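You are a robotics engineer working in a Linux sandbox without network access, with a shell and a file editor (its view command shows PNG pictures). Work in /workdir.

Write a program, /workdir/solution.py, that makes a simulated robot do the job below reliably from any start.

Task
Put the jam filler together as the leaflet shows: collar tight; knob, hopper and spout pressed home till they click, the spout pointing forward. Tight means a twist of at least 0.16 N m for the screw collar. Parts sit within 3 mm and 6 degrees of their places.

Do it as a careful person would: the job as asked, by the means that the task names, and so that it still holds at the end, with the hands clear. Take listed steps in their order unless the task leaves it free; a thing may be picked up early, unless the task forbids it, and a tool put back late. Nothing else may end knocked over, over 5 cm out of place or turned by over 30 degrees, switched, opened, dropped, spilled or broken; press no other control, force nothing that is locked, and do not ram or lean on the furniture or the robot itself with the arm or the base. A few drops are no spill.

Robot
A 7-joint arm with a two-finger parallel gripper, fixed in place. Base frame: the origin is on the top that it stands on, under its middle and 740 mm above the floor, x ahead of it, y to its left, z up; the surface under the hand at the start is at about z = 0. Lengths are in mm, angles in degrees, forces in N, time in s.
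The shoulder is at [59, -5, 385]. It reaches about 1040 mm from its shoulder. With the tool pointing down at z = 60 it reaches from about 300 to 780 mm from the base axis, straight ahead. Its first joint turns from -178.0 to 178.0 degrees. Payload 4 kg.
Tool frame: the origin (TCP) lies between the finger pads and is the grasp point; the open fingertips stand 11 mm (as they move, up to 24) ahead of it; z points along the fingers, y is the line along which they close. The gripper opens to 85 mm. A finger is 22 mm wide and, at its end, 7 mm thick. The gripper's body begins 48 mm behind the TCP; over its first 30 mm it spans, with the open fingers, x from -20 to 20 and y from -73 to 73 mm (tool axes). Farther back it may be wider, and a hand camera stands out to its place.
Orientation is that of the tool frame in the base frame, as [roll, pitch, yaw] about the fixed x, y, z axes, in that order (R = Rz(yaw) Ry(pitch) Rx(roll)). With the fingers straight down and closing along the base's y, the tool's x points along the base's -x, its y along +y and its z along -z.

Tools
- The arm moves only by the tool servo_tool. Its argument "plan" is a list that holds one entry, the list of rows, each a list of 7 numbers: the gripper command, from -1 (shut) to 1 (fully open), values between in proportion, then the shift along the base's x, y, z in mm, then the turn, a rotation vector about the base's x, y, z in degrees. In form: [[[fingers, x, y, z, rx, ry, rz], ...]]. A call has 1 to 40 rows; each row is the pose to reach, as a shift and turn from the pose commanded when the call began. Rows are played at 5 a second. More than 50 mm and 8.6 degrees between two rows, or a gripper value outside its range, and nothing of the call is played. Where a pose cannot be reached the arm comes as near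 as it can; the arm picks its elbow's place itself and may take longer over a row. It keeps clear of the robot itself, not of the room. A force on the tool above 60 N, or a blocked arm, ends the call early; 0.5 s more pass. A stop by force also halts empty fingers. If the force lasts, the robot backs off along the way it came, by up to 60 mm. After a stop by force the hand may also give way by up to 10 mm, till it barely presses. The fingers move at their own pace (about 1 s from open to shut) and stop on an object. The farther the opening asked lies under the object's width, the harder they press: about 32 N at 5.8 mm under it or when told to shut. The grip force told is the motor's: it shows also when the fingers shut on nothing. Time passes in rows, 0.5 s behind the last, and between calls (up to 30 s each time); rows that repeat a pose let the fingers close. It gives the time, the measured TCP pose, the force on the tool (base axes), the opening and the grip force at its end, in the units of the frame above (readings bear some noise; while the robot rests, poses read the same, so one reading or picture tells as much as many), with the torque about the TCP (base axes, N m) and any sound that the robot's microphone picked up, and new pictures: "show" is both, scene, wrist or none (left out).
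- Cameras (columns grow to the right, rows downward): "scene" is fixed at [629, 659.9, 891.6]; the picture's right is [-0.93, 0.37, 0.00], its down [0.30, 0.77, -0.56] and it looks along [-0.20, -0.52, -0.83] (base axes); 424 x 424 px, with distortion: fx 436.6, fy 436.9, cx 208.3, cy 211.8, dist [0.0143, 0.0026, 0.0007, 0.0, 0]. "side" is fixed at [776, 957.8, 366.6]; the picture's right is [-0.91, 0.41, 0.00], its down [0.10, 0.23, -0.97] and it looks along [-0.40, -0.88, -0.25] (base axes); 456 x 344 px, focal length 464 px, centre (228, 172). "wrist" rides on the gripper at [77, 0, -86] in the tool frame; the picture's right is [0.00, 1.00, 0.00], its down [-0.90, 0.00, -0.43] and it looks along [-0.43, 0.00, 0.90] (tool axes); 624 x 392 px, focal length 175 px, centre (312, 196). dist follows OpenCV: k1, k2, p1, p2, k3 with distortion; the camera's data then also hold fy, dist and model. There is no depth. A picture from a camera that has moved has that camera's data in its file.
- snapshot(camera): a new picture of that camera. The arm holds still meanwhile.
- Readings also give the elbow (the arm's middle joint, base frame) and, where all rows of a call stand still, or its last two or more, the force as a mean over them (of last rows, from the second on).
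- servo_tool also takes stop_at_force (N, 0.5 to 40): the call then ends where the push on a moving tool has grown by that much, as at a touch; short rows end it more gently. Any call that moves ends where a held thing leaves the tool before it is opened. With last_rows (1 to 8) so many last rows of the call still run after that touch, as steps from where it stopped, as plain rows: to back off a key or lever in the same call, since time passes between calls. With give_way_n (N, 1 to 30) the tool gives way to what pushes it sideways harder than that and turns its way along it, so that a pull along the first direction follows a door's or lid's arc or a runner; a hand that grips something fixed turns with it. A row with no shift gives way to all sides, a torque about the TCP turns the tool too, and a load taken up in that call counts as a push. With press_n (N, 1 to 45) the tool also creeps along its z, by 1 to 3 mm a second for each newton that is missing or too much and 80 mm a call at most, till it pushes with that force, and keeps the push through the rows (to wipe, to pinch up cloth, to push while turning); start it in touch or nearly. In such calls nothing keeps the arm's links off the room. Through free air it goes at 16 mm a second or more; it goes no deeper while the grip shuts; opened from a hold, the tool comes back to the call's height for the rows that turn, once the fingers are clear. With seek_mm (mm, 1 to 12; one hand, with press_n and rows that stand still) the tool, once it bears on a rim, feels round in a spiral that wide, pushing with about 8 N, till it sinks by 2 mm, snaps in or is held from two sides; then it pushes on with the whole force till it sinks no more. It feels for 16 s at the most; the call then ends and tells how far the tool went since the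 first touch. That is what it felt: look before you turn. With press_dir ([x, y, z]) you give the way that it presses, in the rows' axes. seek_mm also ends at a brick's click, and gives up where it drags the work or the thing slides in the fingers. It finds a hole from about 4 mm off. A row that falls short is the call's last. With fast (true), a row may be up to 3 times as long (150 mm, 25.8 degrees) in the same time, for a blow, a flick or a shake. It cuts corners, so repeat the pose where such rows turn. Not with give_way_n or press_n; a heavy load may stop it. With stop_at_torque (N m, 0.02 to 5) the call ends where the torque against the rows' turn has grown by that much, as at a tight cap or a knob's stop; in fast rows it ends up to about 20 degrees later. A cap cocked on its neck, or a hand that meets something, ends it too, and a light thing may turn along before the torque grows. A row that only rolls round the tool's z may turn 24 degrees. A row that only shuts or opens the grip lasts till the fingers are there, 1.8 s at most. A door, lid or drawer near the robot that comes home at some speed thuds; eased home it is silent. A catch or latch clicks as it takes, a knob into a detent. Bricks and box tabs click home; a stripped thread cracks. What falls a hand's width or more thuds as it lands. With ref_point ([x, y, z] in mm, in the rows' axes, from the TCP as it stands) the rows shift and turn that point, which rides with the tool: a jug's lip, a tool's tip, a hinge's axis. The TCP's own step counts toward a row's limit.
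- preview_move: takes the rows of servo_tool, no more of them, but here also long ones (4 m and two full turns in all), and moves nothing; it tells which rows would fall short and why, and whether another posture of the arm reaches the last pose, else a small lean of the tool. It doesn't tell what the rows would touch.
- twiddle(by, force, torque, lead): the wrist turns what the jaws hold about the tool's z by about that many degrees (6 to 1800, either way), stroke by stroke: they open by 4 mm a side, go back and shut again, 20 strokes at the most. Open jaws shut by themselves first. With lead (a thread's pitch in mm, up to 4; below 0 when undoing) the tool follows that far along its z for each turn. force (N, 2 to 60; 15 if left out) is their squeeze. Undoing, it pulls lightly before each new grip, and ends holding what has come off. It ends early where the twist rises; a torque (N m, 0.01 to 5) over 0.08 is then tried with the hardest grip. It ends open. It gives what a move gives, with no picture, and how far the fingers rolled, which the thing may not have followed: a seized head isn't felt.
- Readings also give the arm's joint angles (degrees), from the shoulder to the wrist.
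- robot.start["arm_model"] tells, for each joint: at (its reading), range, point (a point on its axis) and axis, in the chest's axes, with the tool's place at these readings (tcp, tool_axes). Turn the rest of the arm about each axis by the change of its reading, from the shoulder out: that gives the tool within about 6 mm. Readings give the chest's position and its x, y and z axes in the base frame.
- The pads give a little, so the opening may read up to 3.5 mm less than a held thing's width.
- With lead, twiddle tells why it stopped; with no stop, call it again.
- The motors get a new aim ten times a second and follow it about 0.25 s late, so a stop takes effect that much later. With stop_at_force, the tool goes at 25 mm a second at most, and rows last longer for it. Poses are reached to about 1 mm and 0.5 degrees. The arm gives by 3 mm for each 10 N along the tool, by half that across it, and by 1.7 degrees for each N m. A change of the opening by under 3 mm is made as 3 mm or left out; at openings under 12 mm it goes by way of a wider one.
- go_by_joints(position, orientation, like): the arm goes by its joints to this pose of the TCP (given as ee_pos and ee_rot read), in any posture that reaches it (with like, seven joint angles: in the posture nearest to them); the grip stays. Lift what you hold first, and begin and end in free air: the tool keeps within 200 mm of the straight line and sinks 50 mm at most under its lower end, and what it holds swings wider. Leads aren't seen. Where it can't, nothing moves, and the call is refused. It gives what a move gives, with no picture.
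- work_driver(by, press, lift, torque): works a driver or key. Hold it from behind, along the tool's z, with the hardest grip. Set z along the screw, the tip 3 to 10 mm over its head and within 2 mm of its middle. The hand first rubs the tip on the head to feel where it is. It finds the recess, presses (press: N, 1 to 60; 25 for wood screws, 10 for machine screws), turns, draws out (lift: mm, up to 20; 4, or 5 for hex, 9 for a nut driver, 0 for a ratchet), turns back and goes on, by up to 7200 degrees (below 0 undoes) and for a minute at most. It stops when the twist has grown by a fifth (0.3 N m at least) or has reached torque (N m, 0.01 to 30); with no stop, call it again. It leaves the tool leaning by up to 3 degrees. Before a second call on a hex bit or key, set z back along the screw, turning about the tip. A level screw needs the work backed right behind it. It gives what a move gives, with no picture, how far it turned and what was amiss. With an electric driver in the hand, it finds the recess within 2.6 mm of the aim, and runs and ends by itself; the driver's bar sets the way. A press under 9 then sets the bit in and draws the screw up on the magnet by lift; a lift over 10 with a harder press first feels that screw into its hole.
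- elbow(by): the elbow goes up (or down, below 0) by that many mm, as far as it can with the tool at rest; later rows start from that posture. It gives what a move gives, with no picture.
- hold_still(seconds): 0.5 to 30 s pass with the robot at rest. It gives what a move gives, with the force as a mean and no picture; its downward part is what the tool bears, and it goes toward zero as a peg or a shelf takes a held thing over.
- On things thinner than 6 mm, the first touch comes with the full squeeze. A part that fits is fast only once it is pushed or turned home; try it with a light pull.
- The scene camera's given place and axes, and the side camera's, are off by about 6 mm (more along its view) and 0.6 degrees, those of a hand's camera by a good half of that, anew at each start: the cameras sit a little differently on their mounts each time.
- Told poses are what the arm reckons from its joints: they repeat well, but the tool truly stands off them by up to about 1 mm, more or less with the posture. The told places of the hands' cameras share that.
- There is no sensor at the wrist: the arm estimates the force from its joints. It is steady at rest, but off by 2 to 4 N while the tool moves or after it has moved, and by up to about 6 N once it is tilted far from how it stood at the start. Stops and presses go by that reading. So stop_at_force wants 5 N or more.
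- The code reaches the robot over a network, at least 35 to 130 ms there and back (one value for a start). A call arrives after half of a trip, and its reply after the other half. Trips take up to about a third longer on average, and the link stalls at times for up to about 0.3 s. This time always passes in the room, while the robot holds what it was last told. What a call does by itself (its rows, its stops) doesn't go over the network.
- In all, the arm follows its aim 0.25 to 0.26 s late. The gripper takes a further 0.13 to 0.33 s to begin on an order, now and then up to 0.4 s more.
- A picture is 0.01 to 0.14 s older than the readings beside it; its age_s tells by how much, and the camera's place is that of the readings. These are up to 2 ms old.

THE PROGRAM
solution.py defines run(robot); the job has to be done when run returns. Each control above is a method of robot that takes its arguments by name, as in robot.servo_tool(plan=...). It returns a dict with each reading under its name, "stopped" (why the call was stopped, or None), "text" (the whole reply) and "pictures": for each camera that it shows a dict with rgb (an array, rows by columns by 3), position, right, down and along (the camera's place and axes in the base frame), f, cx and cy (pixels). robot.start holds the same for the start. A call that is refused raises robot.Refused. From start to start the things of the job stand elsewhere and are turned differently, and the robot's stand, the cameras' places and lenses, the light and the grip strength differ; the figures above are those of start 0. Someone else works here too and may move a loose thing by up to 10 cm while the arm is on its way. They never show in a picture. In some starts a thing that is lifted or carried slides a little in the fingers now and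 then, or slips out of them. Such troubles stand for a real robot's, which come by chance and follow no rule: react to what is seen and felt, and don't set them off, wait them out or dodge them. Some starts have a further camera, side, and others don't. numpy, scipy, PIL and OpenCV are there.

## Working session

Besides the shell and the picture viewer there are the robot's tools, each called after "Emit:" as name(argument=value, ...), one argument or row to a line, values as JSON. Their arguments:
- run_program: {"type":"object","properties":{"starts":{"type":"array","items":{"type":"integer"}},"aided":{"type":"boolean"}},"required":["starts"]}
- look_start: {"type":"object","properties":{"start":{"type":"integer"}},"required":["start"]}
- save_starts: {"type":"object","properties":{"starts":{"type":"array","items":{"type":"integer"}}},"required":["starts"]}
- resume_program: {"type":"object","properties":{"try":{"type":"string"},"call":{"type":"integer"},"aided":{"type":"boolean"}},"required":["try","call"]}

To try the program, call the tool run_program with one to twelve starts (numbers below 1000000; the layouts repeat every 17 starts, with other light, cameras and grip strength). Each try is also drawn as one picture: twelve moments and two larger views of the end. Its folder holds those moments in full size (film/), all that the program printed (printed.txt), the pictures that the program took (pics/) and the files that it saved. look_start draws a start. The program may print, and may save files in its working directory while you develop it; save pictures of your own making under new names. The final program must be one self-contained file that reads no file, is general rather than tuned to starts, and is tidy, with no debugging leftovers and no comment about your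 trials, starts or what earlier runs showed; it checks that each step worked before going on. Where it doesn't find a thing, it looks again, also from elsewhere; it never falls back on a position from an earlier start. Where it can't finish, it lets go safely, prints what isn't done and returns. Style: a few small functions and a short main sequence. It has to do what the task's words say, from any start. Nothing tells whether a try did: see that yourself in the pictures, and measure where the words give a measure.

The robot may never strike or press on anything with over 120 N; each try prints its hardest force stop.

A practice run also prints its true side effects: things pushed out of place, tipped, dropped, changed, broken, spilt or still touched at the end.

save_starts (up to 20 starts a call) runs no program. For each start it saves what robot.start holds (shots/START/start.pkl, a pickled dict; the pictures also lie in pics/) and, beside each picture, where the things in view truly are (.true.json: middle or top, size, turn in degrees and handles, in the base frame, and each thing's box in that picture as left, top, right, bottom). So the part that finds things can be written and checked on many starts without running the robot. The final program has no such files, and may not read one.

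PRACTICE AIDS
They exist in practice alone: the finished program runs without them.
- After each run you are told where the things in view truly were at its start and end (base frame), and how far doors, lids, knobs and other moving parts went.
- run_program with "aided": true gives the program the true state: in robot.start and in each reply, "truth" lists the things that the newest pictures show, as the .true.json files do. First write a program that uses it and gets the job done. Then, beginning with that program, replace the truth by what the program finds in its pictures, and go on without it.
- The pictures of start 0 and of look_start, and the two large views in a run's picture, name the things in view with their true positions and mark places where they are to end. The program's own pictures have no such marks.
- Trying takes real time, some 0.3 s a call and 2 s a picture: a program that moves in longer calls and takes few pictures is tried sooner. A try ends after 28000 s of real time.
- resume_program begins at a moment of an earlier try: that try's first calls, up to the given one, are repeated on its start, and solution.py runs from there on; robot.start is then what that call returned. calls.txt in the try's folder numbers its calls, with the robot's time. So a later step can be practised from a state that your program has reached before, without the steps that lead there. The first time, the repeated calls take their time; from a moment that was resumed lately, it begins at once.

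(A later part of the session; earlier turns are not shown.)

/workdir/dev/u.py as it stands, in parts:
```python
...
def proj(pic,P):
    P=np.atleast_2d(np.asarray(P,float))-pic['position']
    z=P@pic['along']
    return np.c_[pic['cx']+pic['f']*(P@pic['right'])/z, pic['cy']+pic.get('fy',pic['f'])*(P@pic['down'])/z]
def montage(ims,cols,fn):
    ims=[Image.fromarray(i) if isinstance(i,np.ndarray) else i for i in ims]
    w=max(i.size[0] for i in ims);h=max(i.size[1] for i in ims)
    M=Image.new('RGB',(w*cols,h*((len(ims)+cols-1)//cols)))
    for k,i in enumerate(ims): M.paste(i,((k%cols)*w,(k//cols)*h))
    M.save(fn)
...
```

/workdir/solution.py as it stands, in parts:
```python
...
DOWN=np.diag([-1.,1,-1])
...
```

View /workdir/v/a.png

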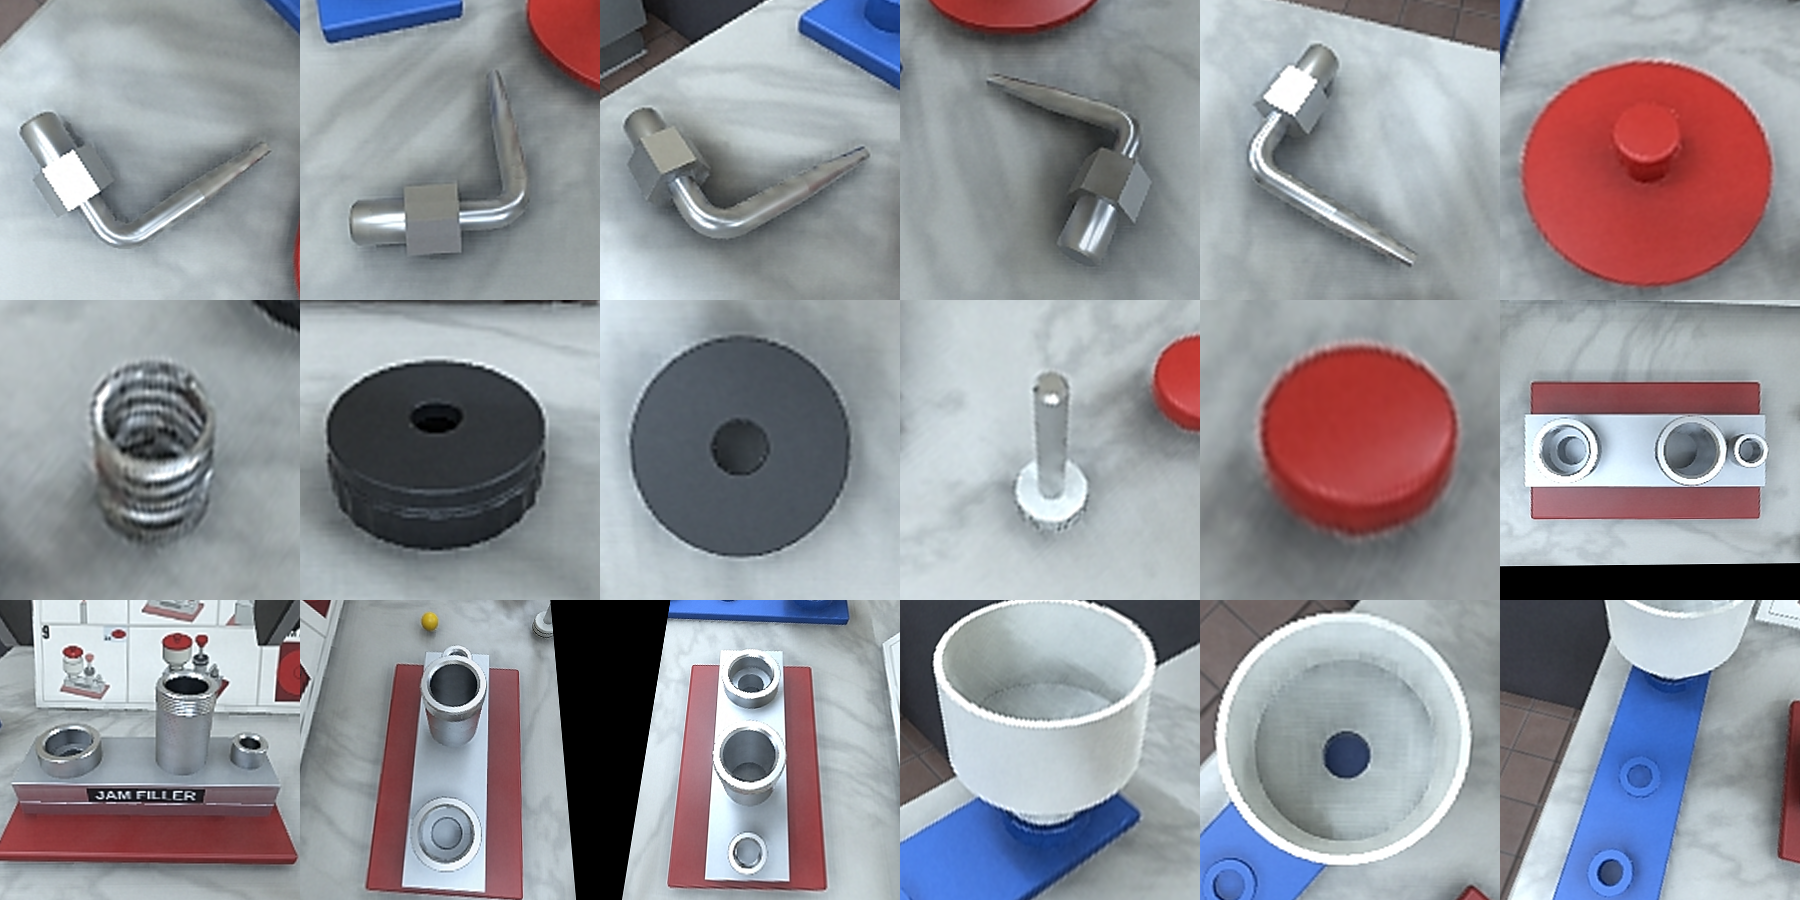

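```bash
cd /workdir; ls . dev runs; python3 -c "
import sys; sys.path.insert(0,'dev')
from u import *
L=pickle.load(open('runs/003_start2/log.pkl','rb'))
for i,(n,r) in enumerate(L):
    p=r['pictures']['wrist']; print(i,n,p['position'],p['along'],p['age_s'],p['f'])
print([t for t in L[0][1]['truth'] if t['name']=='spout'])
"; head -30 runs/003_start2/printed.txt
```

```text
.:
dev
pics
runs
shots
solution.py
start0
v

dev:
u.py
x0.py

runs:
002_start2
003_start2
0 spout [510.3 318.2 141.1] [ 0.4222 -0.0015 -0.9065] 0.048 174.6
1 spout [476.7 375.5 124.1] [ 0.3516 -0.6113 -0.7089] 0.025 174.6
2 spout [433.  317.5 116.4] [ 0.7658  0.0012 -0.6431] 0.028 174.6
3 spout [543.2 375.9 122.4] [-0.3577 -0.6137 -0.7039] 0.052 174.6
4 spout [478.6 260.4 147.9] [ 0.3174  0.5564 -0.7679] 0.052 174.6
5 lid [377.6 283.2 227. ] [ 0.7395 -0.2839 -0.6104] 0.055 174.6
6 spring [373.7 280.2 227.2] [ 0.7343 -0.296  -0.6109] 0.052 174.6
7 collar [298.6 171.3  92.3] [ 0.6276 -0.5278 -0.5723] 0.044 174.6
8 collar [374.7 106.  158.9] [ 0.4251  0.0092 -0.9051] 0.047 174.6
9 plunger [279.6  65.9 246.4] [ 0.6784 -0.1493 -0.7194] 0.056 174.6
10 knob [279.6  65.9 246.4] [ 0.6784 -0.1493 -0.7194] 0.03 174.6
11 base [513.5  38.  251.7] [ 0.3138 -0.2884 -0.9046] 0.047 174.6
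12 base [390.9 148.4 187.4] [ 0.6424 -0.5788 -0.5023] 0.049 174.6
13 base [550.   82.5 242.4] [ 0.3172 -0.2864 -0.9041] 0.044 174.6
14 base [469.1 -10.2 233.3] [ 0.3062 -0.2932 -0.9057] 0.033 174.6
15 hopper [508.3 118.1 247.1] [ 0.4935 -0.4718 -0.7307] 0.036 174.6
16 hopper [676.  135.4 270.3] [ 0.4495 -0.0311 -0.8927] 0.034 174.6
17 holder [566.9 232.1 232.7] [ 0.528  -0.1541 -0.8351] 0.04 174.6
[{'name': 'spout', 'centre': [509.0, 317.0, 7.0], 'size': [20.0, 76.0, 58.0], 'yaw': -57.0, 'tilt': 90, 'foot_top_z': [-7.0, 22.0]}]
spout [585. 317.  55.] [-0.01  0.   -1.  ]
move [510. 158. 294.] -> [510.4, 158.3, 293.8] None [-6.0, 34.9, -41.0, 89.0, 24.4, 65.3, 139.7]
move [585. 317. 190.] -> [585.5, 315.6, 190.7] None [16.0, 57.2, -34.4, 63.4, 30.7, 67.9, 130.9]
move [585. 317.  55.] -> [585.1, 317.7, 55.3] None [17.5, 68.2, -30.5, 65.9, 34.9, 55.0, 128.1]
move [585. 317.  55.] -> [585.4, 317.6, 54.8] None [17.5, 68.3, -30.5, 65.9, 35.0, 54.9, 128.1]
spout [526. 288.  69.] [ 0.17 -0.29 -0.94]
move [585. 318. 190.] -> [584.6, 317.5, 190.0] None [16.0, 57.5, -34.7, 62.9, 30.4, 68.4, 131.1]
move [526. 288. 190.] -> [526.8, 287.7, 190.2] None [36.6, 48.1, -10.4, 79.0, 30.6, 62.3, 59.4]
move [526. 288.  69.] -> [526.0, 287.6, 68.4] None [38.1, 59.3, -7.4, 81.3, 34.3, 49.5, 52.8]
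move [526. 288.  69.] -> [526.0, 287.4, 68.9] None [38.0, 59.2, -7.4, 81.4, 34.4, 49.4, 52.8]
spout [537. 317.  71.] [ 0.42 -0.   -0.91]
move [526. 287. 190.] -> [525.1, 287.8, 190.9] None [36.1, 47.8, -11.0, 79.6, 30.9, 61.9, 59.1]
move [537. 317. 190.] -> [537.9, 317.8, 189.0] None [30.5, 41.2, -18.1, 99.6, 56.5, 34.3, 91.7]
move [537. 317.  71.] -> [537.3, 316.5, 72.0] None [40.6, 53.2, -2.3, 101.4, 70.8, 18.9, 71.5]
move [537. 317.  71.] -> [537.3, 316.9, 70.4] None [40.8, 53.4, -2.1, 101.4, 71.0, 18.8, 71.3]
spout [492. 288.  69.] [-0.17 -0.29 -0.94]
move [537. 317. 190.] -> [537.0, 317.2, 189.9] None [30.7, 41.0, -17.6, 99.6, 55.5, 34.3, 92.3]
move [492. 288. 190.] -> [491.9, 287.8, 189.8] None [36.7, 53.5, -2.3, 65.7, 9.0, 79.0, 18.4]
move [492. 288.  69.] -> [493.0, 287.6, 69.5] None [36.8, 64.3, -2.0, 66.8, 9.7, 67.7, 16.9]
move [492. 288.  69.] -> [491.2, 287.8, 67.9] None [36.9, 64.3, -2.0, 67.2, 9.6, 67.3, 16.8]
spout [524. 344.  84.] [ 0.13  0.22 -0.97]
move [491. 288. 190.] -> [491.5, 288.0, 190.6] None [36.6, 53.3, -2.7, 66.0, 9.4, 78.8, 18.1]
move [524. 344. 190.] -> [524.8, 342.9, 189.6] None [51.5, 43.3, 30.7, 93.4, -43.9, 41.9, -118.7]
move [524. 344.  84.] -> [523.2, 343.4, 83.8] None [47.2, 53.7, 23.4, 94.6, -53.2, 31.6, -109.2]
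move [524. 344.  84.] -> [525.0, 343.0, 83.8] None [47.0, 53.7, 23.4, 94.4, -53.1, 31.7, -109.2]
lid [466. 222.  77.] [ 0.38 -0.32 -0.87]
move [525. 343. 190.] -> [525.1, 343.4, 189.7] None [52.1, 44.0, 32.0, 92.2, -43.9, 43.9, -119.0]
move [466. 222. 190.] -> [478.3, 247.2, 189.6] None [90.9, 88.4, 106.9, 112.5, -81.7, 77.9, -175.2]
move [466. 222.  77.] -> [477.8, 246.9, 186.4] None [87.7, 98.0, 117.0, 112.5, -87.1, 90.9, -175.1]
move [466. 222.  77.] -> [477.2, 245.7, 185.5] None [87.1, 99.4, 118.5, 112.7, -88.0, 92.8, -175.0]
```

```bash
cd /workdir
cat > dev/ba0.py <<'EOF'
import sys; sys.path.insert(0,'dev')
from u import *
from scipy.optimize import least_squares
from scipy.spatial.transform import Rotation as Rot
L=pickle.load(open('runs/003_start2/log.pkl','rb'))+pickle.load(open('runs/002_start2/log.pkl','rb'))
pics=[r['pictures']['wrist'] for n,r in L]
sift=cv2.SIFT_create(contrastThreshold=0.015)
F=[]
for p in pics:
    g=cv2.cvtColor(p['rgb'],cv2.COLOR_RGB2GRAY)
    m=(cv2.dilate((cv2.blur(g,(9,9))<55).astype(np.uint8),np.ones((9,9)))==0).astype(np.uint8)
    k,d=sift.detectAndCompute(g,m); F.append((np.array([q.pt for q in k])-0.25,d))
def rays(p,uv,x,off):
    A=np.c_[p['right'],p['down'],p['along']]
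    v=np.c_[(uv[:,0]+off-p['cx'])/p['f'],(uv[:,1]+off-p['cy'])/p['f'],np.ones(len(uv))]
    v/=np.linalg.norm(v,axis=1)[:,None]
    return p['position']+A@x[:3], v@(A@Rot.from_rotvec(x[3:6],degrees=True).as_matrix()).T
def epi(M,x,off=0.5):
    out=[]
    for i,j,a,b in M:
        o1,r1=rays(pics[i],a,x,off);o2,r2=rays(pics[j],b,x,off)
        t=(o2-o1)/np.linalg.norm(o2-o1)
        out.append(175*np.einsum('ij,ij->i',np.cross(r1,r2),t[None].repeat(len(a),0))/np.sqrt((np.cross(r1,t)**2).sum(1)+(np.cross(r2,t)**2).sum(1)))
    return out
M=[];bf=cv2.BFMatcher()
for i in range(len(pics)):
    for j in range(i):
        if np.linalg.norm(pics[i]['position']-pics[j]['position'])<40: continue
        mm=[m for m,n in bf.knnMatch(F[i][1],F[j][1],k=2) if m.distance<0.7*n.distance]
        if len(mm)<6: continue
        a=F[i][0][[m.queryIdx for m in mm]];b=F[j][0][[m.trainIdx for m in mm]]
        ok=abs(epi([(i,j,a,b)],np.zeros(6))[0])<5
        if ok.sum()>=6: M.append((i,j,a[ok],b[ok]))
print(len(M),sum(len(m[2]) for m in M))
for off in (0,0.5):
    s=least_squares(lambda x:np.concatenate(epi(M,x,off)),np.zeros(6),loss='cauchy',f_scale=0.4)
    print(off,s.x.round(2),s.cost,np.median(abs(s.fun)),np.median(abs(np.concatenate(epi(M,np.zeros(6),off)))))
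x=s.x
for p in pics:
    A=np.c_[p['right'],p['down'],p['along']]; p['position']=p['position']+A@x[:3]
    p['right'],p['down'],p['along']=(A@Rot.from_rotvec(x[3:6],degrees=True).as_matrix()).T
pickle.dump(pics,open('dev/cal2.pkl','wb'))
Z=[]
for i,j,a,b in M:
    o1,r1=rays(pics[i],a,np.zeros(6),.5);o2,r2=rays(pics[j],b,np.zeros(6),.5)
    n=np.cross(r1,r2); t=np.einsum('ij,ij->i',np.cross(o2-o1,r2),n)/(n*n).sum(1)
    Z+=list((o1+r1*t[:,None])[:,2])
Z=np.array(Z); print(np.histogram(Z,np.arange(-6,6.1,1)))
EOF
python3 dev/ba0.py
```

```text
222 9130
0 [-1.97 -1.16  4.99 -0.3   0.32 -0.17] 312.1374448233383 0.14833861956634353 0.38019470141623235
0.5 [-2.36 -1.93  5.05 -0.19  0.26 -0.16] 305.7167389515 0.13751524341600133 0.35288205005243434
(array([ 23,  32,  36,  80,  86, 108,  60,  30,  23,  13,  12,   6]), array([-6., -5., -4., -3., -2., -1.,  0.,  1.,  2.,  3.,  4.,  5.,  6.]))
```

```bash
cd /workdir; cat >> dev/u.py <<'EOF'
def rz(a):
    c,s=np.cos(np.radians(a)),np.sin(np.radians(a)); return np.array([[c,-s,0],[s,c,0],[0,0,1.]])
def plane(pic,o,ex,ey,xr,yr,k=4,grid=10):
    """picture laid on a plane through o, with a mm grid on its border"""
    X,Y=np.meshgrid(np.arange(xr[0],xr[1],1/k),np.arange(yr[1],yr[0],-1/k))
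    q=proj(pic,(np.asarray(o)+X[...,None]*ex+Y[...,None]*ey).reshape(-1,3)).reshape(*X.shape,2).astype(np.float32)-.5
    im=cv2.remap(pic['rgb'],q[...,0],q[...,1],cv2.INTER_CUBIC)
    for x in range(int(np.ceil(xr[0]/grid))*grid,int(xr[1]),grid):
        for y in range(int(np.ceil(yr[0]/grid))*grid,int(yr[1]),grid):
            cv2.circle(im,(int((x-xr[0])*k),int((yr[1]-y)*k)),1,(0,255,0) if x and y else (255,0,255),-1)
        cv2.putText(im,str(x),(int((x-xr[0])*k)-8,im.shape[0]-3),0,.33,(255,255,0))
    for y in range(int(np.ceil(yr[0]/grid))*grid,int(yr[1]),grid): cv2.putText(im,str(y),(0,int((yr[1]-y)*k)+3),0,.33,(255,255,0))
    return im
def tri(pics,uvs):
    A=np.zeros((3,3));b=np.zeros(3)
    for p,uv in zip(pics,uvs):
        r=p['along']+p['right']*(uv[0]-p['cx'])/p['f']+p['down']*(uv[1]-p['cy'])/p['f']; r/=np.linalg.norm(r)
        M=np.eye(3)-np.outer(r,r);A+=M;b+=M@p['position']
    return np.linalg.solve(A,b)
EOF
python3 -c "
import sys; sys.path.insert(0,'dev')
from u import *
P=pickle.load(open('dev/cal2.pkl','rb'))
R=rz(-133); o=np.array([512,37,0.]); Z=np.array([0,0,1.])
a=plane(P[12],o,R[:,0],Z,(-110,110),(-40,125),4)
b=plane(P[11],o+[0,0,58],R[:,0],R[:,1],(-110,110),(-60,60),4)
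R=rz(-57); 
c=plane(P[0],[509,317,9],R[:,1],-R[:,0],(-50,50),(-40,40),7)
d=plane(P[7],[373,107,0],rz(140)[:,1],Z,(-40,40),(-20,40),8)
montage([a,c,b,d],2,'v/a.png')
"
```

```text
(no output)
```

View /workdir/v/a.png

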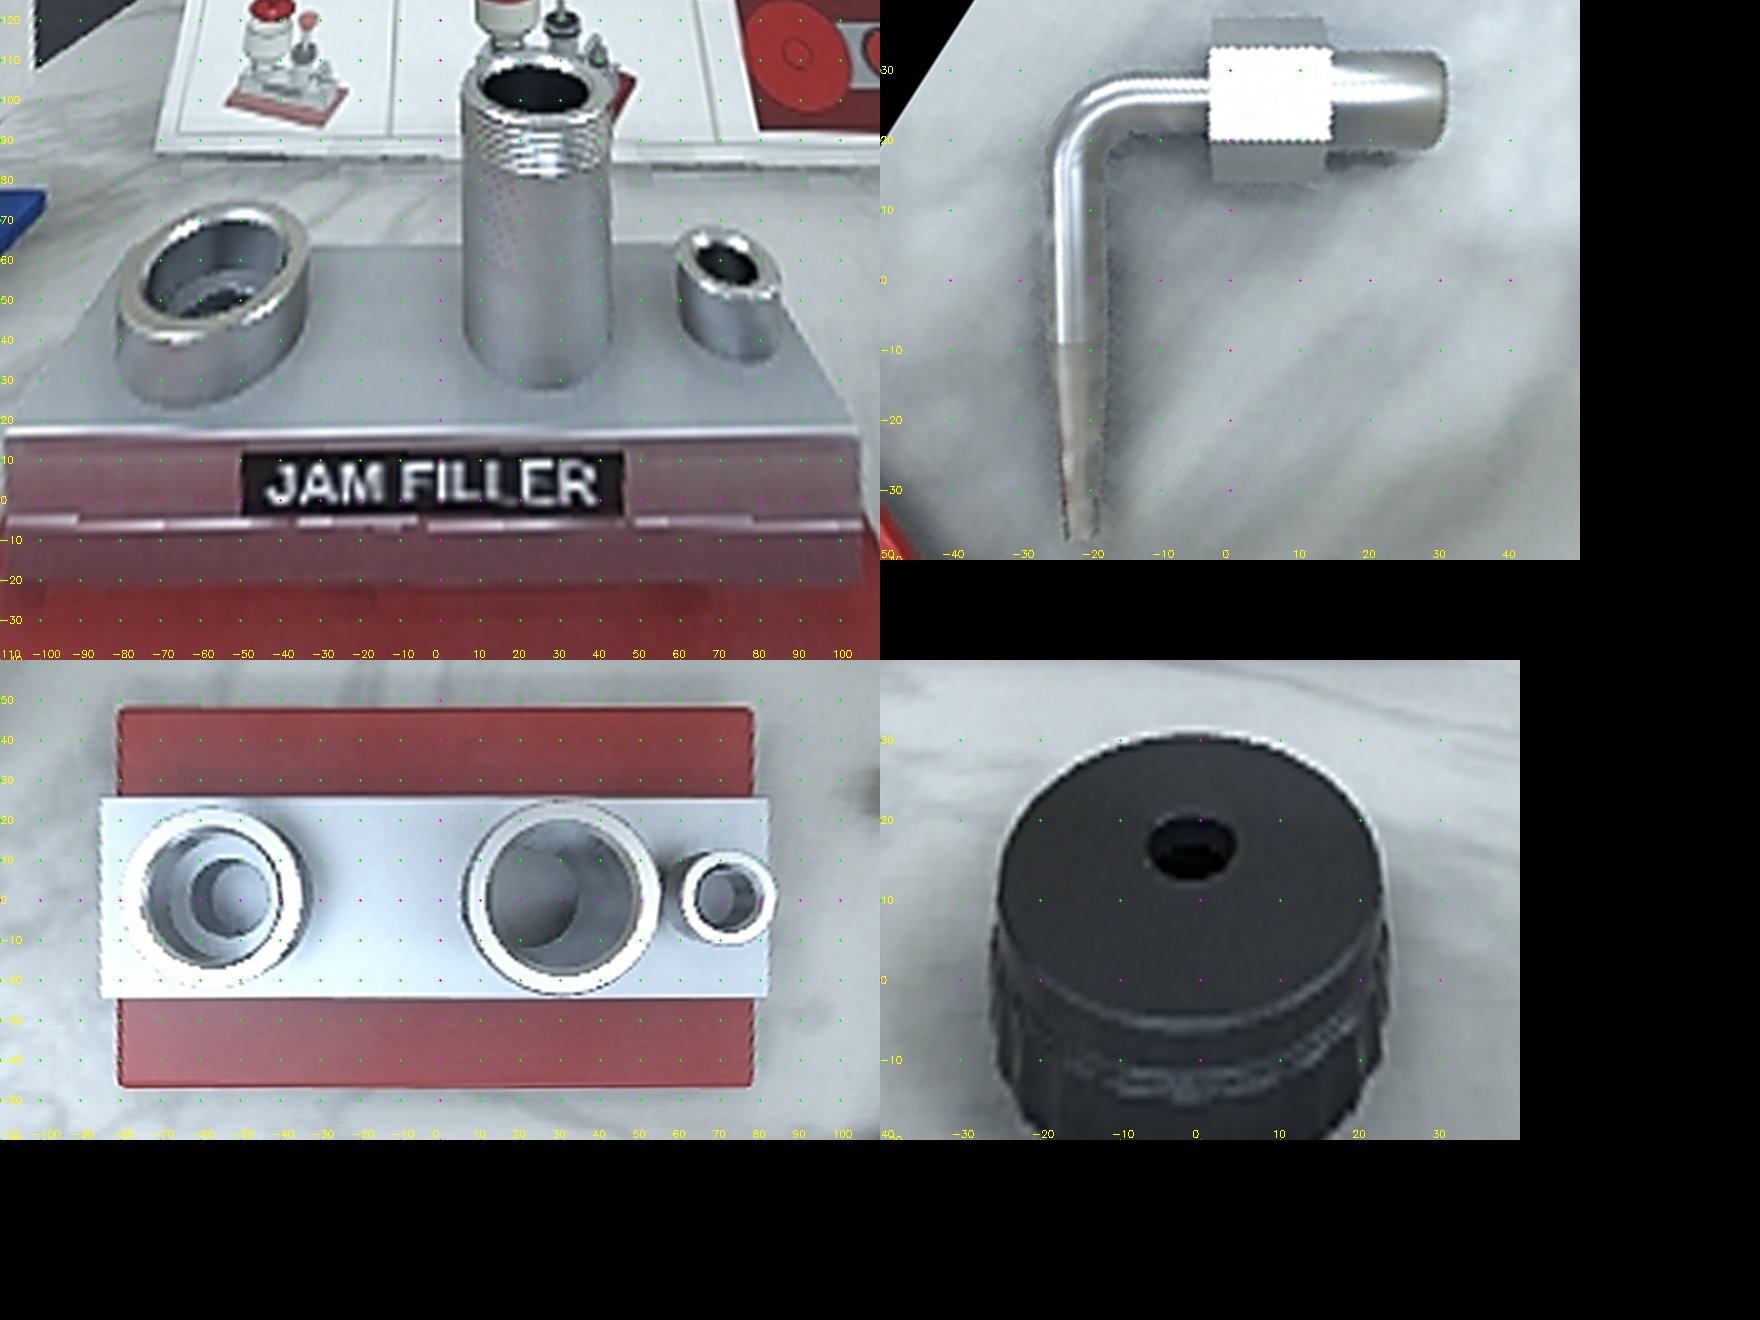

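```bash
cd /workdir
cat > dev/x1.py <<'EOF'
import numpy as np, pickle
from scipy.spatial.transform import Rotation as Rot
UP=np.array([0,0,1.]); DOWN=np.diag([1.,-1,-1]); SH=np.array([60.,0,385])
def unit(v): v=np.asarray(v,float); return v/np.linalg.norm(v)
def rz(a): return Rot.from_euler('z',a,degrees=True).as_matrix()
def ry(a): return Rot.from_euler('y',a,degrees=True).as_matrix()
def rx(a): return Rot.from_euler('x',a,degrees=True).as_matrix()
def wrap(a): return (a+180)%360-180
def tip(g): return -32.7+np.sqrt(57**2-(g/2-5.9)**2)
def split(p,R):
    w=p-SH; az=np.degrees(np.arctan2(w[1],w[0]))
    ax=np.cross(-UP,R[:,2]); s=np.linalg.norm(ax)
    T=Rot.from_rotvec(ax/max(s,1e-9)*np.arctan2(s,-R[2,2])).as_matrix()
    x=(T.T@R)[:,0]; h=np.degrees(np.arctan2(x[1],x[0]))
    return np.array([np.hypot(w[0],w[1]),az,p[2],wrap(h-az),*Rot.from_matrix(DOWN@rz(-h)@R).as_rotvec(degrees=True)])
def join(c):
    return rz(c[1])@[c[0],0,c[2]]+[SH[0],0,0], rz(c[1]+c[3])@DOWN@Rot.from_rotvec(c[4:],degrees=True).as_matrix()
class A:
    def __init__(s,robot):
        s.r=robot; s.g=robot.start['finger_gap']/42.5-1 if robot.start['grip_force']<5 else -1; s.g=min(1,s.g); s.upd(robot.start); s.log=[]
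    def upd(s,r):
        s.last=r; s.p=np.array(r['ee_pos'],float); s.R=Rot.from_euler('xyz',r['ee_rot'],degrees=True).as_matrix(); return r
    def rows(s,rows,tag='',**k):
        rows=[[float(s.g),*map(float,r)] for r in rows]
        r=s.upd(s.r.servo_tool(plan=[rows],**k))
        if tag: s.tell(tag)
        return r
    def tell(s,tag):
        r=s.last
        extra=[l for l in r['text'].split('\n') if l.split(':')[0] not in ('clock','ee_pos','ee_rot','ft_force','ft_torque','finger_gap','grip_force','joint angles','elbow','chest position','chest axes',"joints allow a turn about the tool's z of")]
        print(tag,r['ee_pos'],'F',r['ft_force'],'T',r['ft_torque'],'gap',r['finger_gap'],r['grip_force'],r['stopped'],' | '.join(extra))
    def go(s,p,R=None,step=40,tag='',**k):
        R=s.R if R is None else R
        a,b=split(s.p,s.R),split(np.asarray(p,float),R)
        n=int(max(1,np.ceil((np.linalg.norm(p-s.p))*1.15/step),np.ceil((abs(b[1]+b[3]-a[1]-a[3])+np.linalg.norm(b[4:]-a[4:]))/7.5)))
        poses=[join(a+(b-a)*(i+1)/n) for i in range(n)]; poses+=poses[-1:]*2
        p0,R0=s.p,s.R
        for i in range(0,len(poses),40):
            s.rows([[*(q-p0),*Rot.from_matrix(Q@R0.T).as_rotvec(degrees=True)] for q,Q in poses[i:i+40]],tag,**k)
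            p0,R0=poses[i:i+40][-1]
    def fine(s,p,R=None):
        R=s.R if R is None else R
        for i in range(3):
            d=p-s.p; rv=Rot.from_matrix(R@s.R.T).as_rotvec(degrees=True)
            if np.linalg.norm(d)<.25 and np.linalg.norm(rv)<.2: break
            s.rows([[*d,*rv]]*2)
    def shift(s,d,step=20,tag='',**k):
        n=int(np.ceil(np.linalg.norm(d)/step)); return s.rows([[*(np.array(d)*(i+1)/n),0,0,0] for i in range(n)],tag,**k)
    def grip(s,w,tag=''):
        s.g=float(np.clip(w/42.5-1,-1,1)); return s.rows([[0]*6]*2,tag)
    def snap(s,name,cam='wrist'):
        r=s.r.snapshot(camera=cam); s.log.append((name,r,s.last)); pickle.dump(s.log,open('log.pkl','wb')); return r
    def truth(s):
        return {t['name']:t for t in s.last['truth']}
def down(h,t=0): return rz(h)@DOWN@ry(t)
EOF
cat dev/x1.py > solution.py; cat >> solution.py <<'EOF'
def run(robot):
    a=A(robot)
    P=np.array([400,330,230.])
    for h in (-25,65):
        a.go(P,down(h)); print(a.p-P,a.last['ee_rot'],a.last['joint angles']); a.fine(P,down(h)); print(a.p-P,a.last['ee_rot'])
        for w in (85,20):
            a.grip(w); a.snap('hand','side')
    P=np.array([330,260,35.])
    a.go(P,down(0)); print(a.p-P,a.last['ee_rot'])
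    for w in (0,50,85):
        a.grip(w,'grip'); a.snap('fing'); a.shift([0,0,-30],step=2,stop_at_force=6,tag='touch'); a.rows([[0]*6]*3,'still'); a.go(P,tag='up')
    for d in (.3,.5,1,-.3,-.5,-1):
        p=a.p.copy(); a.rows([[d,d,d,0,0,0]]*2); print(d,a.p-p)
EOF
```

```text
(no output)
```

Emit:
run_program(
  starts=[2],
)

```text
start 2: the program ran to its end; ended at 51 s after 38 calls; force stops 0; side effects: none; picture: runs/004_start2/film.png
truly, at the start (base frame, mm): jam filler base middle [512.0, 37.0, 53.0], turned -133.0 degrees; spring middle [399.0, 178.0, 18.0], turned -157.0 degrees; plunger middle [340.0, -16.0, 42.0], turned -50.0 degrees; valve ball middle [430.0, -96.0, 9.0], turned 115.0 degrees; hopper lid middle [470.0, 218.0, 17.0], turned 45.0 degrees; screw collar middle [373.0, 107.0, 9.0], turned 21.0 degrees; red plunger knob middle [318.0, -84.0, 14.0], turned 166.0 degrees; spout middle [509.0, 317.0, 7.0], turned -57.0 degrees; jam hopper middle [696.0, 136.0, 60.0], turned 45.0 degrees; parts holder middle [643.0, 188.0, 13.0], turned -135.0 degrees; leaflet middle [626.0, -175.0, 133.0], turned -135.0 degrees
truly, at the end (base frame, mm): jam filler base middle [512.0, 37.0, 53.0], turned -133.0 degrees; spring middle [399.0, 178.0, 18.0], turned -157.0 degrees; plunger middle [340.0, -16.0, 42.0], turned -50.0 degrees; valve ball middle [430.0, -96.0, 9.0], turned 115.0 degrees; hopper lid middle [470.0, 218.0, 17.0], turned 45.0 degrees; screw collar middle [373.0, 107.0, 9.0], turned 21.0 degrees; red plunger knob middle [318.0, -84.0, 14.0], turned 166.0 degrees; spout middle [509.0, 317.0, 7.0], turned -57.0 degrees; jam hopper middle [696.0, 136.0, 60.0], turned 45.0 degrees; parts holder middle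 [643.0, 188.0, 13.0], turned -135.0 degrees; gingerbread roof middle [176.0, -128.0, 10.0], turned -135.0 degrees; gingerbread chimney middle [283.0, -184.0, 20.0], turned -135.0 degrees
  0.1  0.4] [-179.9, 0.1, -24.9]
[-0.2  0.2  0.4] [179.8, -0.3, 64.8] [35.6, 33.7, -12.9, 96.0, 9.3, 51.0, 12.6]
[ 0.2 -0.7  0.1] [-179.8, 0.2, 65.3]
[-0.4  0.5  0.6] [-179.9, 0.0, -0.1]
grip [329.6, 260.6, 35.6] F [-0.5, 1.2, -1.2] T [-0.24, -0.18, 0.12] gap 0.0 28.9 None mean force: [-0.56, 1.2, -1.24]
touch [330.0, 260.6, 23.8] F [0.2, 1.0, 1.3] T [-0.23, -0.09, 0.13] gap 0.0 29.8 stopped in row 8: the force on the tool changed by as much as was asked; the commanded pose now lies on the row's line, as far along as the tool got stopped in row 8: the force on the tool changed by as much as was asked; the commanded pose now lies on the row's line, as far along as the tool got
still [330.0, 260.6, 23.8] F [0.1, 1.0, 1.3] T [-0.24, -0.09, 0.14] gap 0.0 29.8 None mean force: [0.14, 1.02, 1.27]
up [329.8, 259.7, 35.0] F [1.1, 1.1, 0.3] T [-0.33, 0.13, 0.0] gap 0.0 29.2 None mean force: [1.06, 1.05, 0.64]
grip [329.8, 259.8, 35.1] F [1.1, 1.1, 0.4] T [-0.31, 0.13, 0.01] gap 50.4 0.0 None mean force: [1.11, 1.12, 0.38]
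touch [329.9, 259.5, 21.1] F [-0.6, 1.5, 1.7] T [-0.29, -0.08, 0.19] gap 50.4 0.1 stopped in row 10: the force on the tool changed by as much as was asked; the commanded pose now lies on the row's line, as far along as the tool got stopped in row 10: the force on the tool changed by as much as was asked; the commanded pose now lies on the row's line, as far along as the tool got
still [329.9, 259.5, 21.1] F [-0.4, 1.6, 1.3] T [-0.27, -0.08, 0.19] gap 50.4 0.0 None mean force: [-0.46, 1.62, 1.42]
up [330.1, 260.3, 34.3] F [0.4, 1.0, 0.9] T [-0.23, -0.17, -0.05] gap 50.4 0.1 None mean force: [0.5, 0.95, 0.99]
grip [330.1, 260.3, 34.3] F [0.4, 1.0, 0.9] T [-0.23, -0.16, -0.05] gap 85.1 0.1 None mean force: [0.39, 1.04, 0.93]
touch [330.2, 260.5, 11.0] F [-1.0, 0.5, 2.1] T [-0.37, -0.23, 0.08] gap 85.1 0.4 stopped in row 14: the force on the tool changed by as much as was asked; the commanded pose now lies on the row's line, as far along as the tool got stopped in row 14: the force on the tool changed by as much as was asked; the commanded pose now lies on the row's line, as far along as the tool got
still [330.2, 260.5, 11.0] F [-1.0, 0.4, 1.9] T [-0.35, -0.21, 0.07] gap 85.1 0.3 None mean force: [-0.98, 0.46, 1.94]
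up [329.4, 259.5, 34.8] F [-0.2, 1.1, 1.6] T [-0.48, -0.09, -0.1] gap 85.1 0.1 None mean force: [-0.23, 1.05, 1.77]
0.3 [ 0.4  0.8 -0.1]
0.5 [ 1.1 -0.3  1.1]
1 [0.6 1.9 0.8]
-0.3 [-0.1 -0.1 -0.1]
-0.5 [-0.5 -1.  -1.2]
-1 [-1.2 -0.6  0. ]
```

```bash
cd /workdir; python3 -c "
import sys; sys.path.insert(0,'dev')
from u import *
from scipy.spatial.transform import Rotation as Rot
L=pickle.load(open('runs/004_start2/log.pkl','rb'))
ims=[]
for k,(n,r,l) in enumerate(L[:4]):
    if k==3: continue
    R=Rot.from_euler('xyz',l['ee_rot'],degrees=True).as_matrix()
    ims.append(plane(r['pictures']['side'],l['ee_pos'],R[:,0 if k<2 else 1],-R[:,2],(-130,130),(-30,300),2,20))
montage(ims,3,'v/a.png')
montage([r['pictures']['wrist']['rgb'][150:,110:514] for n,r,l in L[4:]],3,'v/b.png')
"
```

```text
(no output)
```

View /workdir/v/a.png

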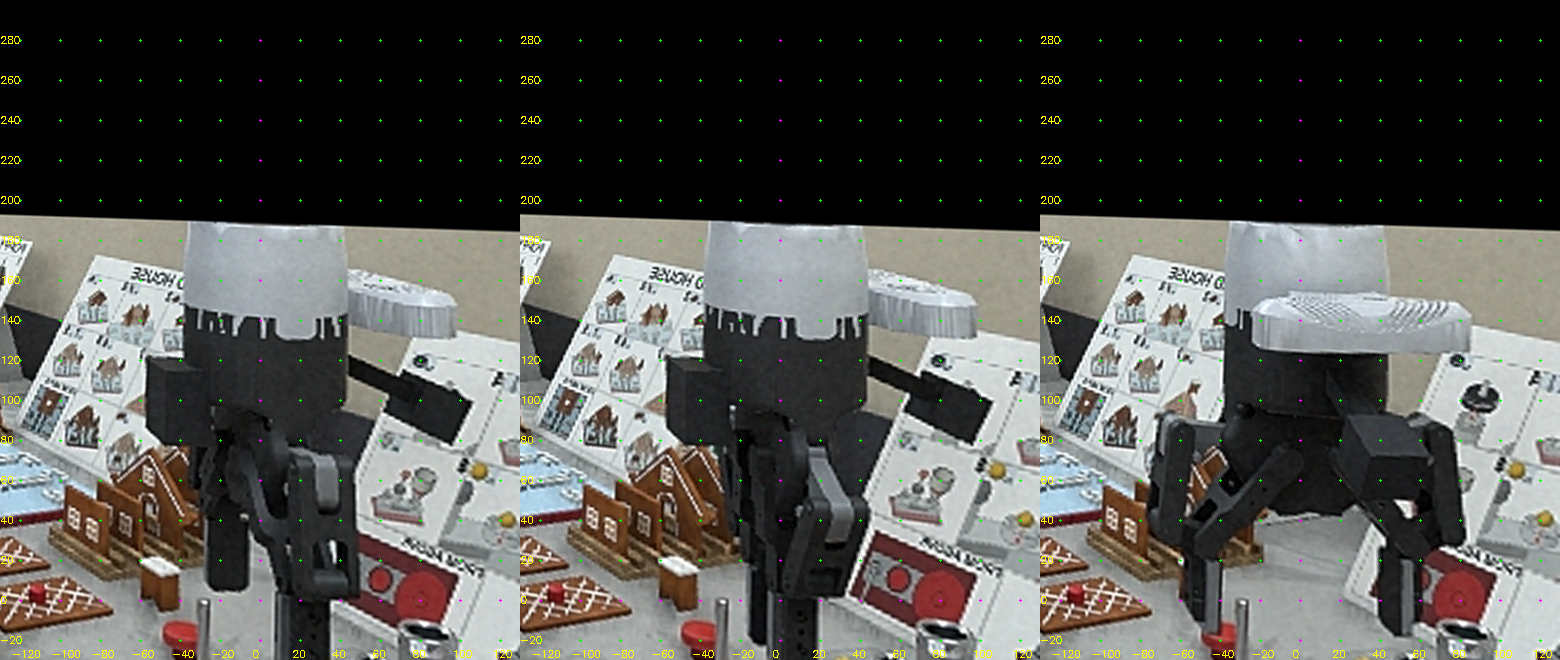

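View /workdir/v/b.png

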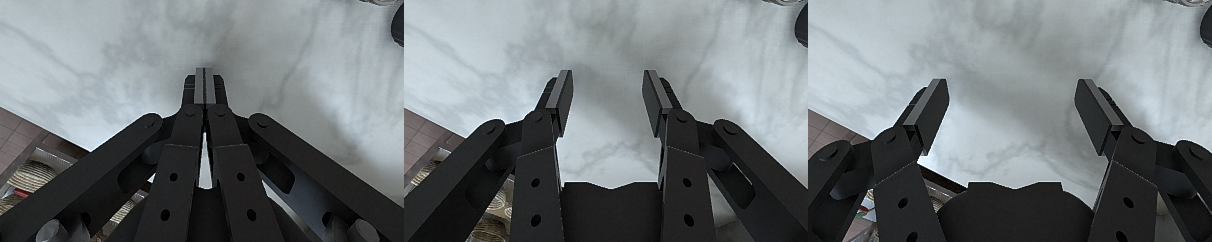

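```bash
cd /workdir
cat dev/x1.py > solution.py; cat >> solution.py <<'EOF'
def run(robot):
    a=A(robot)
    B=np.array([512,37,0.]); RB=rz(-133); cyl=B+RB@[24.5,0,0]; H=20
    def pick(xy,ztip,w,h=H,t=0):
        p=np.array([*xy,ztip+tip(w)])
        a.go(np.array([*a.p[:2],230])); a.go(np.array([*xy,230]),down(h,t)); a.grip(w+16); a.go(p+[0,0,40]); a.fine(p+[0,0,40],down(h,t)); a.snap('over'); a.go(p,step=10); a.fine(p); a.grip(0,'grip'); a.go(p+[0,0,40],step=10); a.snap('held'); a.go(np.array([*xy,230]))
        return p[2]
    def over(xy,z,h=H):
        a.go(np.array([xy[0],xy[1],max(230,z+20)]),down(h)); p=np.array([xy[0],xy[1],z]); a.go(p,step=20); a.fine(p,down(h)); a.snap('aim')
    def let(w):
        a.grip(w+10,'open'); a.shift([0,0,60],tag='up'); r=a.snap('done'); print([(t['name'],t['centre'],t['tilt'],t['yaw']) for t in r['truth'] if np.linalg.norm(np.array(t['centre'][:2])-B[:2])<100 and 'base' not in t['name']])
    z=pick((399,178),24,23); over(cyl,z+115); a.shift([0,0,-32],step=3,stop_at_force=6,tag='spring in'); let(23)
    z=pick((340,-16),62,10); over(cyl,z+115); a.shift([0,0,-60],step=3,stop_at_force=6,tag='plunger in'); let(10)
    z=pick((373,107),3,49); over(cyl,z+185); a.shift([0,0,-100],step=3,stop_at_force=6,tag='collar on'); a.snap('on'); a.snap('on','side')
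    for i in range(3):
        a.upd(robot.twiddle(by=720,force=30,torque=0.25,lead=2.5)); a.tell('twiddle'); print(a.last['ee_rot'])
        if 'twist' in a.last['text']: break
    let(60); a.snap('on','side')
EOF
```

```text
(no output)
```

Emit:
run_program(
  starts=[2],
  aided=true,
)

```text
start 2: the program ran to its end; ended at 213 s after 83 calls; force stops 0; side effects: none; picture: runs/005_start2/film.png
truly, at the start (base frame, mm): jam filler base middle [512.0, 37.0, 53.0], turned -133.0 degrees; spring middle [399.0, 178.0, 18.0], turned -157.0 degrees; plunger middle [340.0, -16.0, 42.0], turned -50.0 degrees; valve ball middle [430.0, -96.0, 9.0], turned 115.0 degrees; hopper lid middle [470.0, 218.0, 17.0], turned 45.0 degrees; screw collar middle [373.0, 107.0, 9.0], turned 21.0 degrees; red plunger knob middle [318.0, -84.0, 14.0], turned 166.0 degrees; spout middle [509.0, 317.0, 7.0], turned -57.0 degrees; jam hopper middle [696.0, 136.0, 60.0], turned 45.0 degrees; parts holder middle [643.0, 188.0, 13.0], turned -135.0 degrees; leaflet middle [626.0, -175.0, 133.0], turned -135.0 degrees
truly, at the end (base frame, mm): jam filler base middle [512.0, 37.0, 53.0], turned -133.0 degrees; plunger middle [495.0, 19.0, 123.0], turned -49.0 degrees; valve ball middle [430.0, -96.0, 9.0], turned 115.0 degrees; hopper lid middle [470.0, 218.0, 17.0], turned 45.0 degrees; screw collar middle [495.0, 19.0, 102.0], turned 165.0 degrees; red plunger knob middle [318.0, -84.0, 14.0], turned 166.0 degrees; spout middle [509.0, 317.0, 7.0], turned -57.0 degrees; jam hopper middle [696.0, 136.0, 60.0], turned 45.0 degrees; leaflet middle [626.0, -175.0, 133.0], turned -135.0 degrees; parts holder middle [643.0, 188.0, 13.0], turned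 -135.0 degrees; gingerbread chimney middle [283.0, -184.0, 20.0], turned -135.0 degrees; gingerbread roof middle [176.0, -128.0, 10.0], turned -135.0 degrees; gingerbread wall middle [196.0, -260.0, 40.0], turned -135.0 degrees; door gable middle [255.0, -319.0, 62.0], turned -135.0 degrees; gingerbread wall middle [226.0, -289.0, 40.0], turned -135.0 degrees; window gable middle [285.0, -349.0, 62.0], turned -135.0 degrees
0.22] gap 22.7 39.9 None mean force: [0.38, 1.67, -0.46]
spring in [495.5, 19.0, 130.9] F [-1.5, -0.2, 2.5] T [-0.16, -0.22, 0.15] gap 22.4 39.5 None 
open [495.5, 19.0, 130.8] F [-1.4, -0.2, 2.6] T [-0.16, -0.21, 0.14] gap 33.6 0.0 None mean force: [-1.43, -0.19, 2.57]
up [495.1, 18.6, 191.6] F [0.8, 1.8, -1.5] T [-0.35, 0.15, 0.05] gap 33.6 0.2 None 
[('spring', [496.0, 19.0, 63.0], 0, -164.0)]
grip [339.4, -16.4, 86.0] F [0.1, -0.4, 1.4] T [-0.09, -0.1, 0.05] gap 9.9 40.1 None mean force: [0.19, -0.42, 1.42]
plunger in [495.2, 18.8, 167.1] F [0.0, 0.3, 1.0] T [-0.18, -0.04, 0.24] gap 9.9 40.2 stopped in row 13: the force on the tool changed by as much as was asked; the commanded pose now lies on the row's line, as far along as the tool got stopped in row 13: the force on the tool changed by as much as was asked; the commanded pose now lies on the row's line, as far along as the tool got
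open [495.1, 18.8, 167.1] F [-0.1, 0.3, 0.7] T [-0.18, -0.04, 0.24] gap 19.5 0.1 None mean force: [-0.1, 0.31, 0.75]
up [495.0, 18.6, 227.8] F [0.8, 1.9, -0.2] T [-0.4, 0.17, 0.15] gap 19.5 0.0 None 
[('spring', [496.0, 19.0, 63.0], 0, -164.0), ('plunger', [496.0, 19.0, 123.0], 0, -49.0)]
grip [372.2, 106.3, 24.9] F [-0.9, 0.7, 1.4] T [-0.21, -0.17, 0.17] gap 48.8 39.3 None mean force: [-0.89, 0.62, 1.42]
collar on [495.9, 18.9, 129.4] F [-1.2, -0.4, 4.0] T [-0.07, -0.15, 0.26] gap 48.3 36.6 stopped in row 29: the force on the tool changed by as much as was asked; the commanded pose now lies on the row's line, as far along as the tool got stopped in row 29: the force on the tool changed by as much as was asked; the commanded pose now lies on the row's line, as far along as the tool got
twiddle [495.5, 19.1, 126.0] F [0.0, 1.7, -0.4] T [-0.42, 0.0, 0.06] gap 71.5 0.0 None mean force: [0.03, 1.58, -0.36] | fingers rolled: 720.0 | strokes: 5
[179.7, -0.6, -159.6]
twiddle [495.3, 18.7, 122.9] F [1.4, 1.0, 2.0] T [-0.31, 0.1, 0.01] gap 70.4 0.0 the twist at the wrist rose to the torque asked for mean force: [1.29, 1.19, 2.0] | fingers rolled: 552.0 | strokes: 5 | stopped: the twist at the wrist rose to the torque asked for
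[179.4, -0.2, -148.7]
open [495.2, 18.7, 122.9] F [1.4, 1.1, 2.0] T [-0.32, 0.1, 0.0] gap 70.4 0.0 None mean force: [1.35, 1.05, 2.0]
up [494.8, 18.4, 182.9] F [-0.3, 2.4, 1.0] T [-0.56, -0.08, 0.06] gap 70.4 0.0 None 
[('spring', [496.0, 19.0, 63.0], 0, -164.0), ('plunger', [495.0, 19.0, 123.0], 0, -49.0), ('screw collar', [495.0, 19.0, 102.0], 0, 165.0)]
```

```bash
cd /workdir
sed -i "s/r\['stopped'\],' | '.join(extra))/' | '.join(e[:110] for e in extra if not e.startswith('mean')))/" dev/x1.py
cat >> dev/x1.py <<'EOF'
B=np.array([512,37,0.]); RB=rz(-133); cyl=B+RB@[24.5,0,0]; H=20
def pick(a,xy,ztip,w,h=H,t=0,more=16):
    p=np.array([*xy,ztip+tip(w)])
    a.go(np.array([*a.p[:2],260])); a.go(np.array([*xy,260]),down(h,t)); a.grip(w+more); a.go(p+[0,0,40]); a.fine(p+[0,0,40],down(h,t)); a.snap('over'); a.go(p,step=10); a.fine(p); a.grip(0,'grip'); a.go(p+[0,0,40],step=10); a.snap('held'); a.go(np.array([*xy,260]))
    return p[2]
def over(a,xy,z,h=H,t=0):
    a.go(np.array([xy[0],xy[1],max(260,z+20)]),down(h,t)); p=np.array([xy[0],xy[1],z]); a.go(p,step=20); a.fine(p,down(h,t)); a.snap('aim')
def show(a,*names):
    r=a.snap('done'); print([(t['name'][-7:],t['centre'],t['tilt'],t['yaw']) for t in r['truth'] if any(n in t['name'] for n in names)])
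def let(a,w,*names):
    a.grip(w+10); a.shift([0,0,50]); show(a,*names)
EOF
cat dev/x1.py > solution.py; cat >> solution.py <<'EOF'
def run(robot):
    a=A(robot)
    a.grip(70); over(a,cyl,122,h=-30)
    for tq in (.2,.3,.45):
        a.upd(robot.twiddle(by=180,force=30,torque=tq,lead=3)); a.tell('twiddle'); show(a,'collar','base')
    z=pick(a,(318,-84),12,38); over(a,cyl,z+175); a.shift([0,0,-30],step=3,stop_at_force=6,tag='knob on')
    for i in range(8):
        a.shift([0,0,-5],step=2,stop_at_force=30,tag='push')
        if 'click' in a.last['text']: break
    a.shift([0,0,10],step=3,tag='back'); let(a,38,'knob','plunger','spring')
    hs=B+RB@[-56,0,0]
    z=pick(a,(430,-96),2,18); over(a,hs,z+65,h=47); a.shift([0,0,-30],step=3,stop_at_force=6,tag='ball in'); let(a,16,'ball')
EOF
```

```text
(no output)
```

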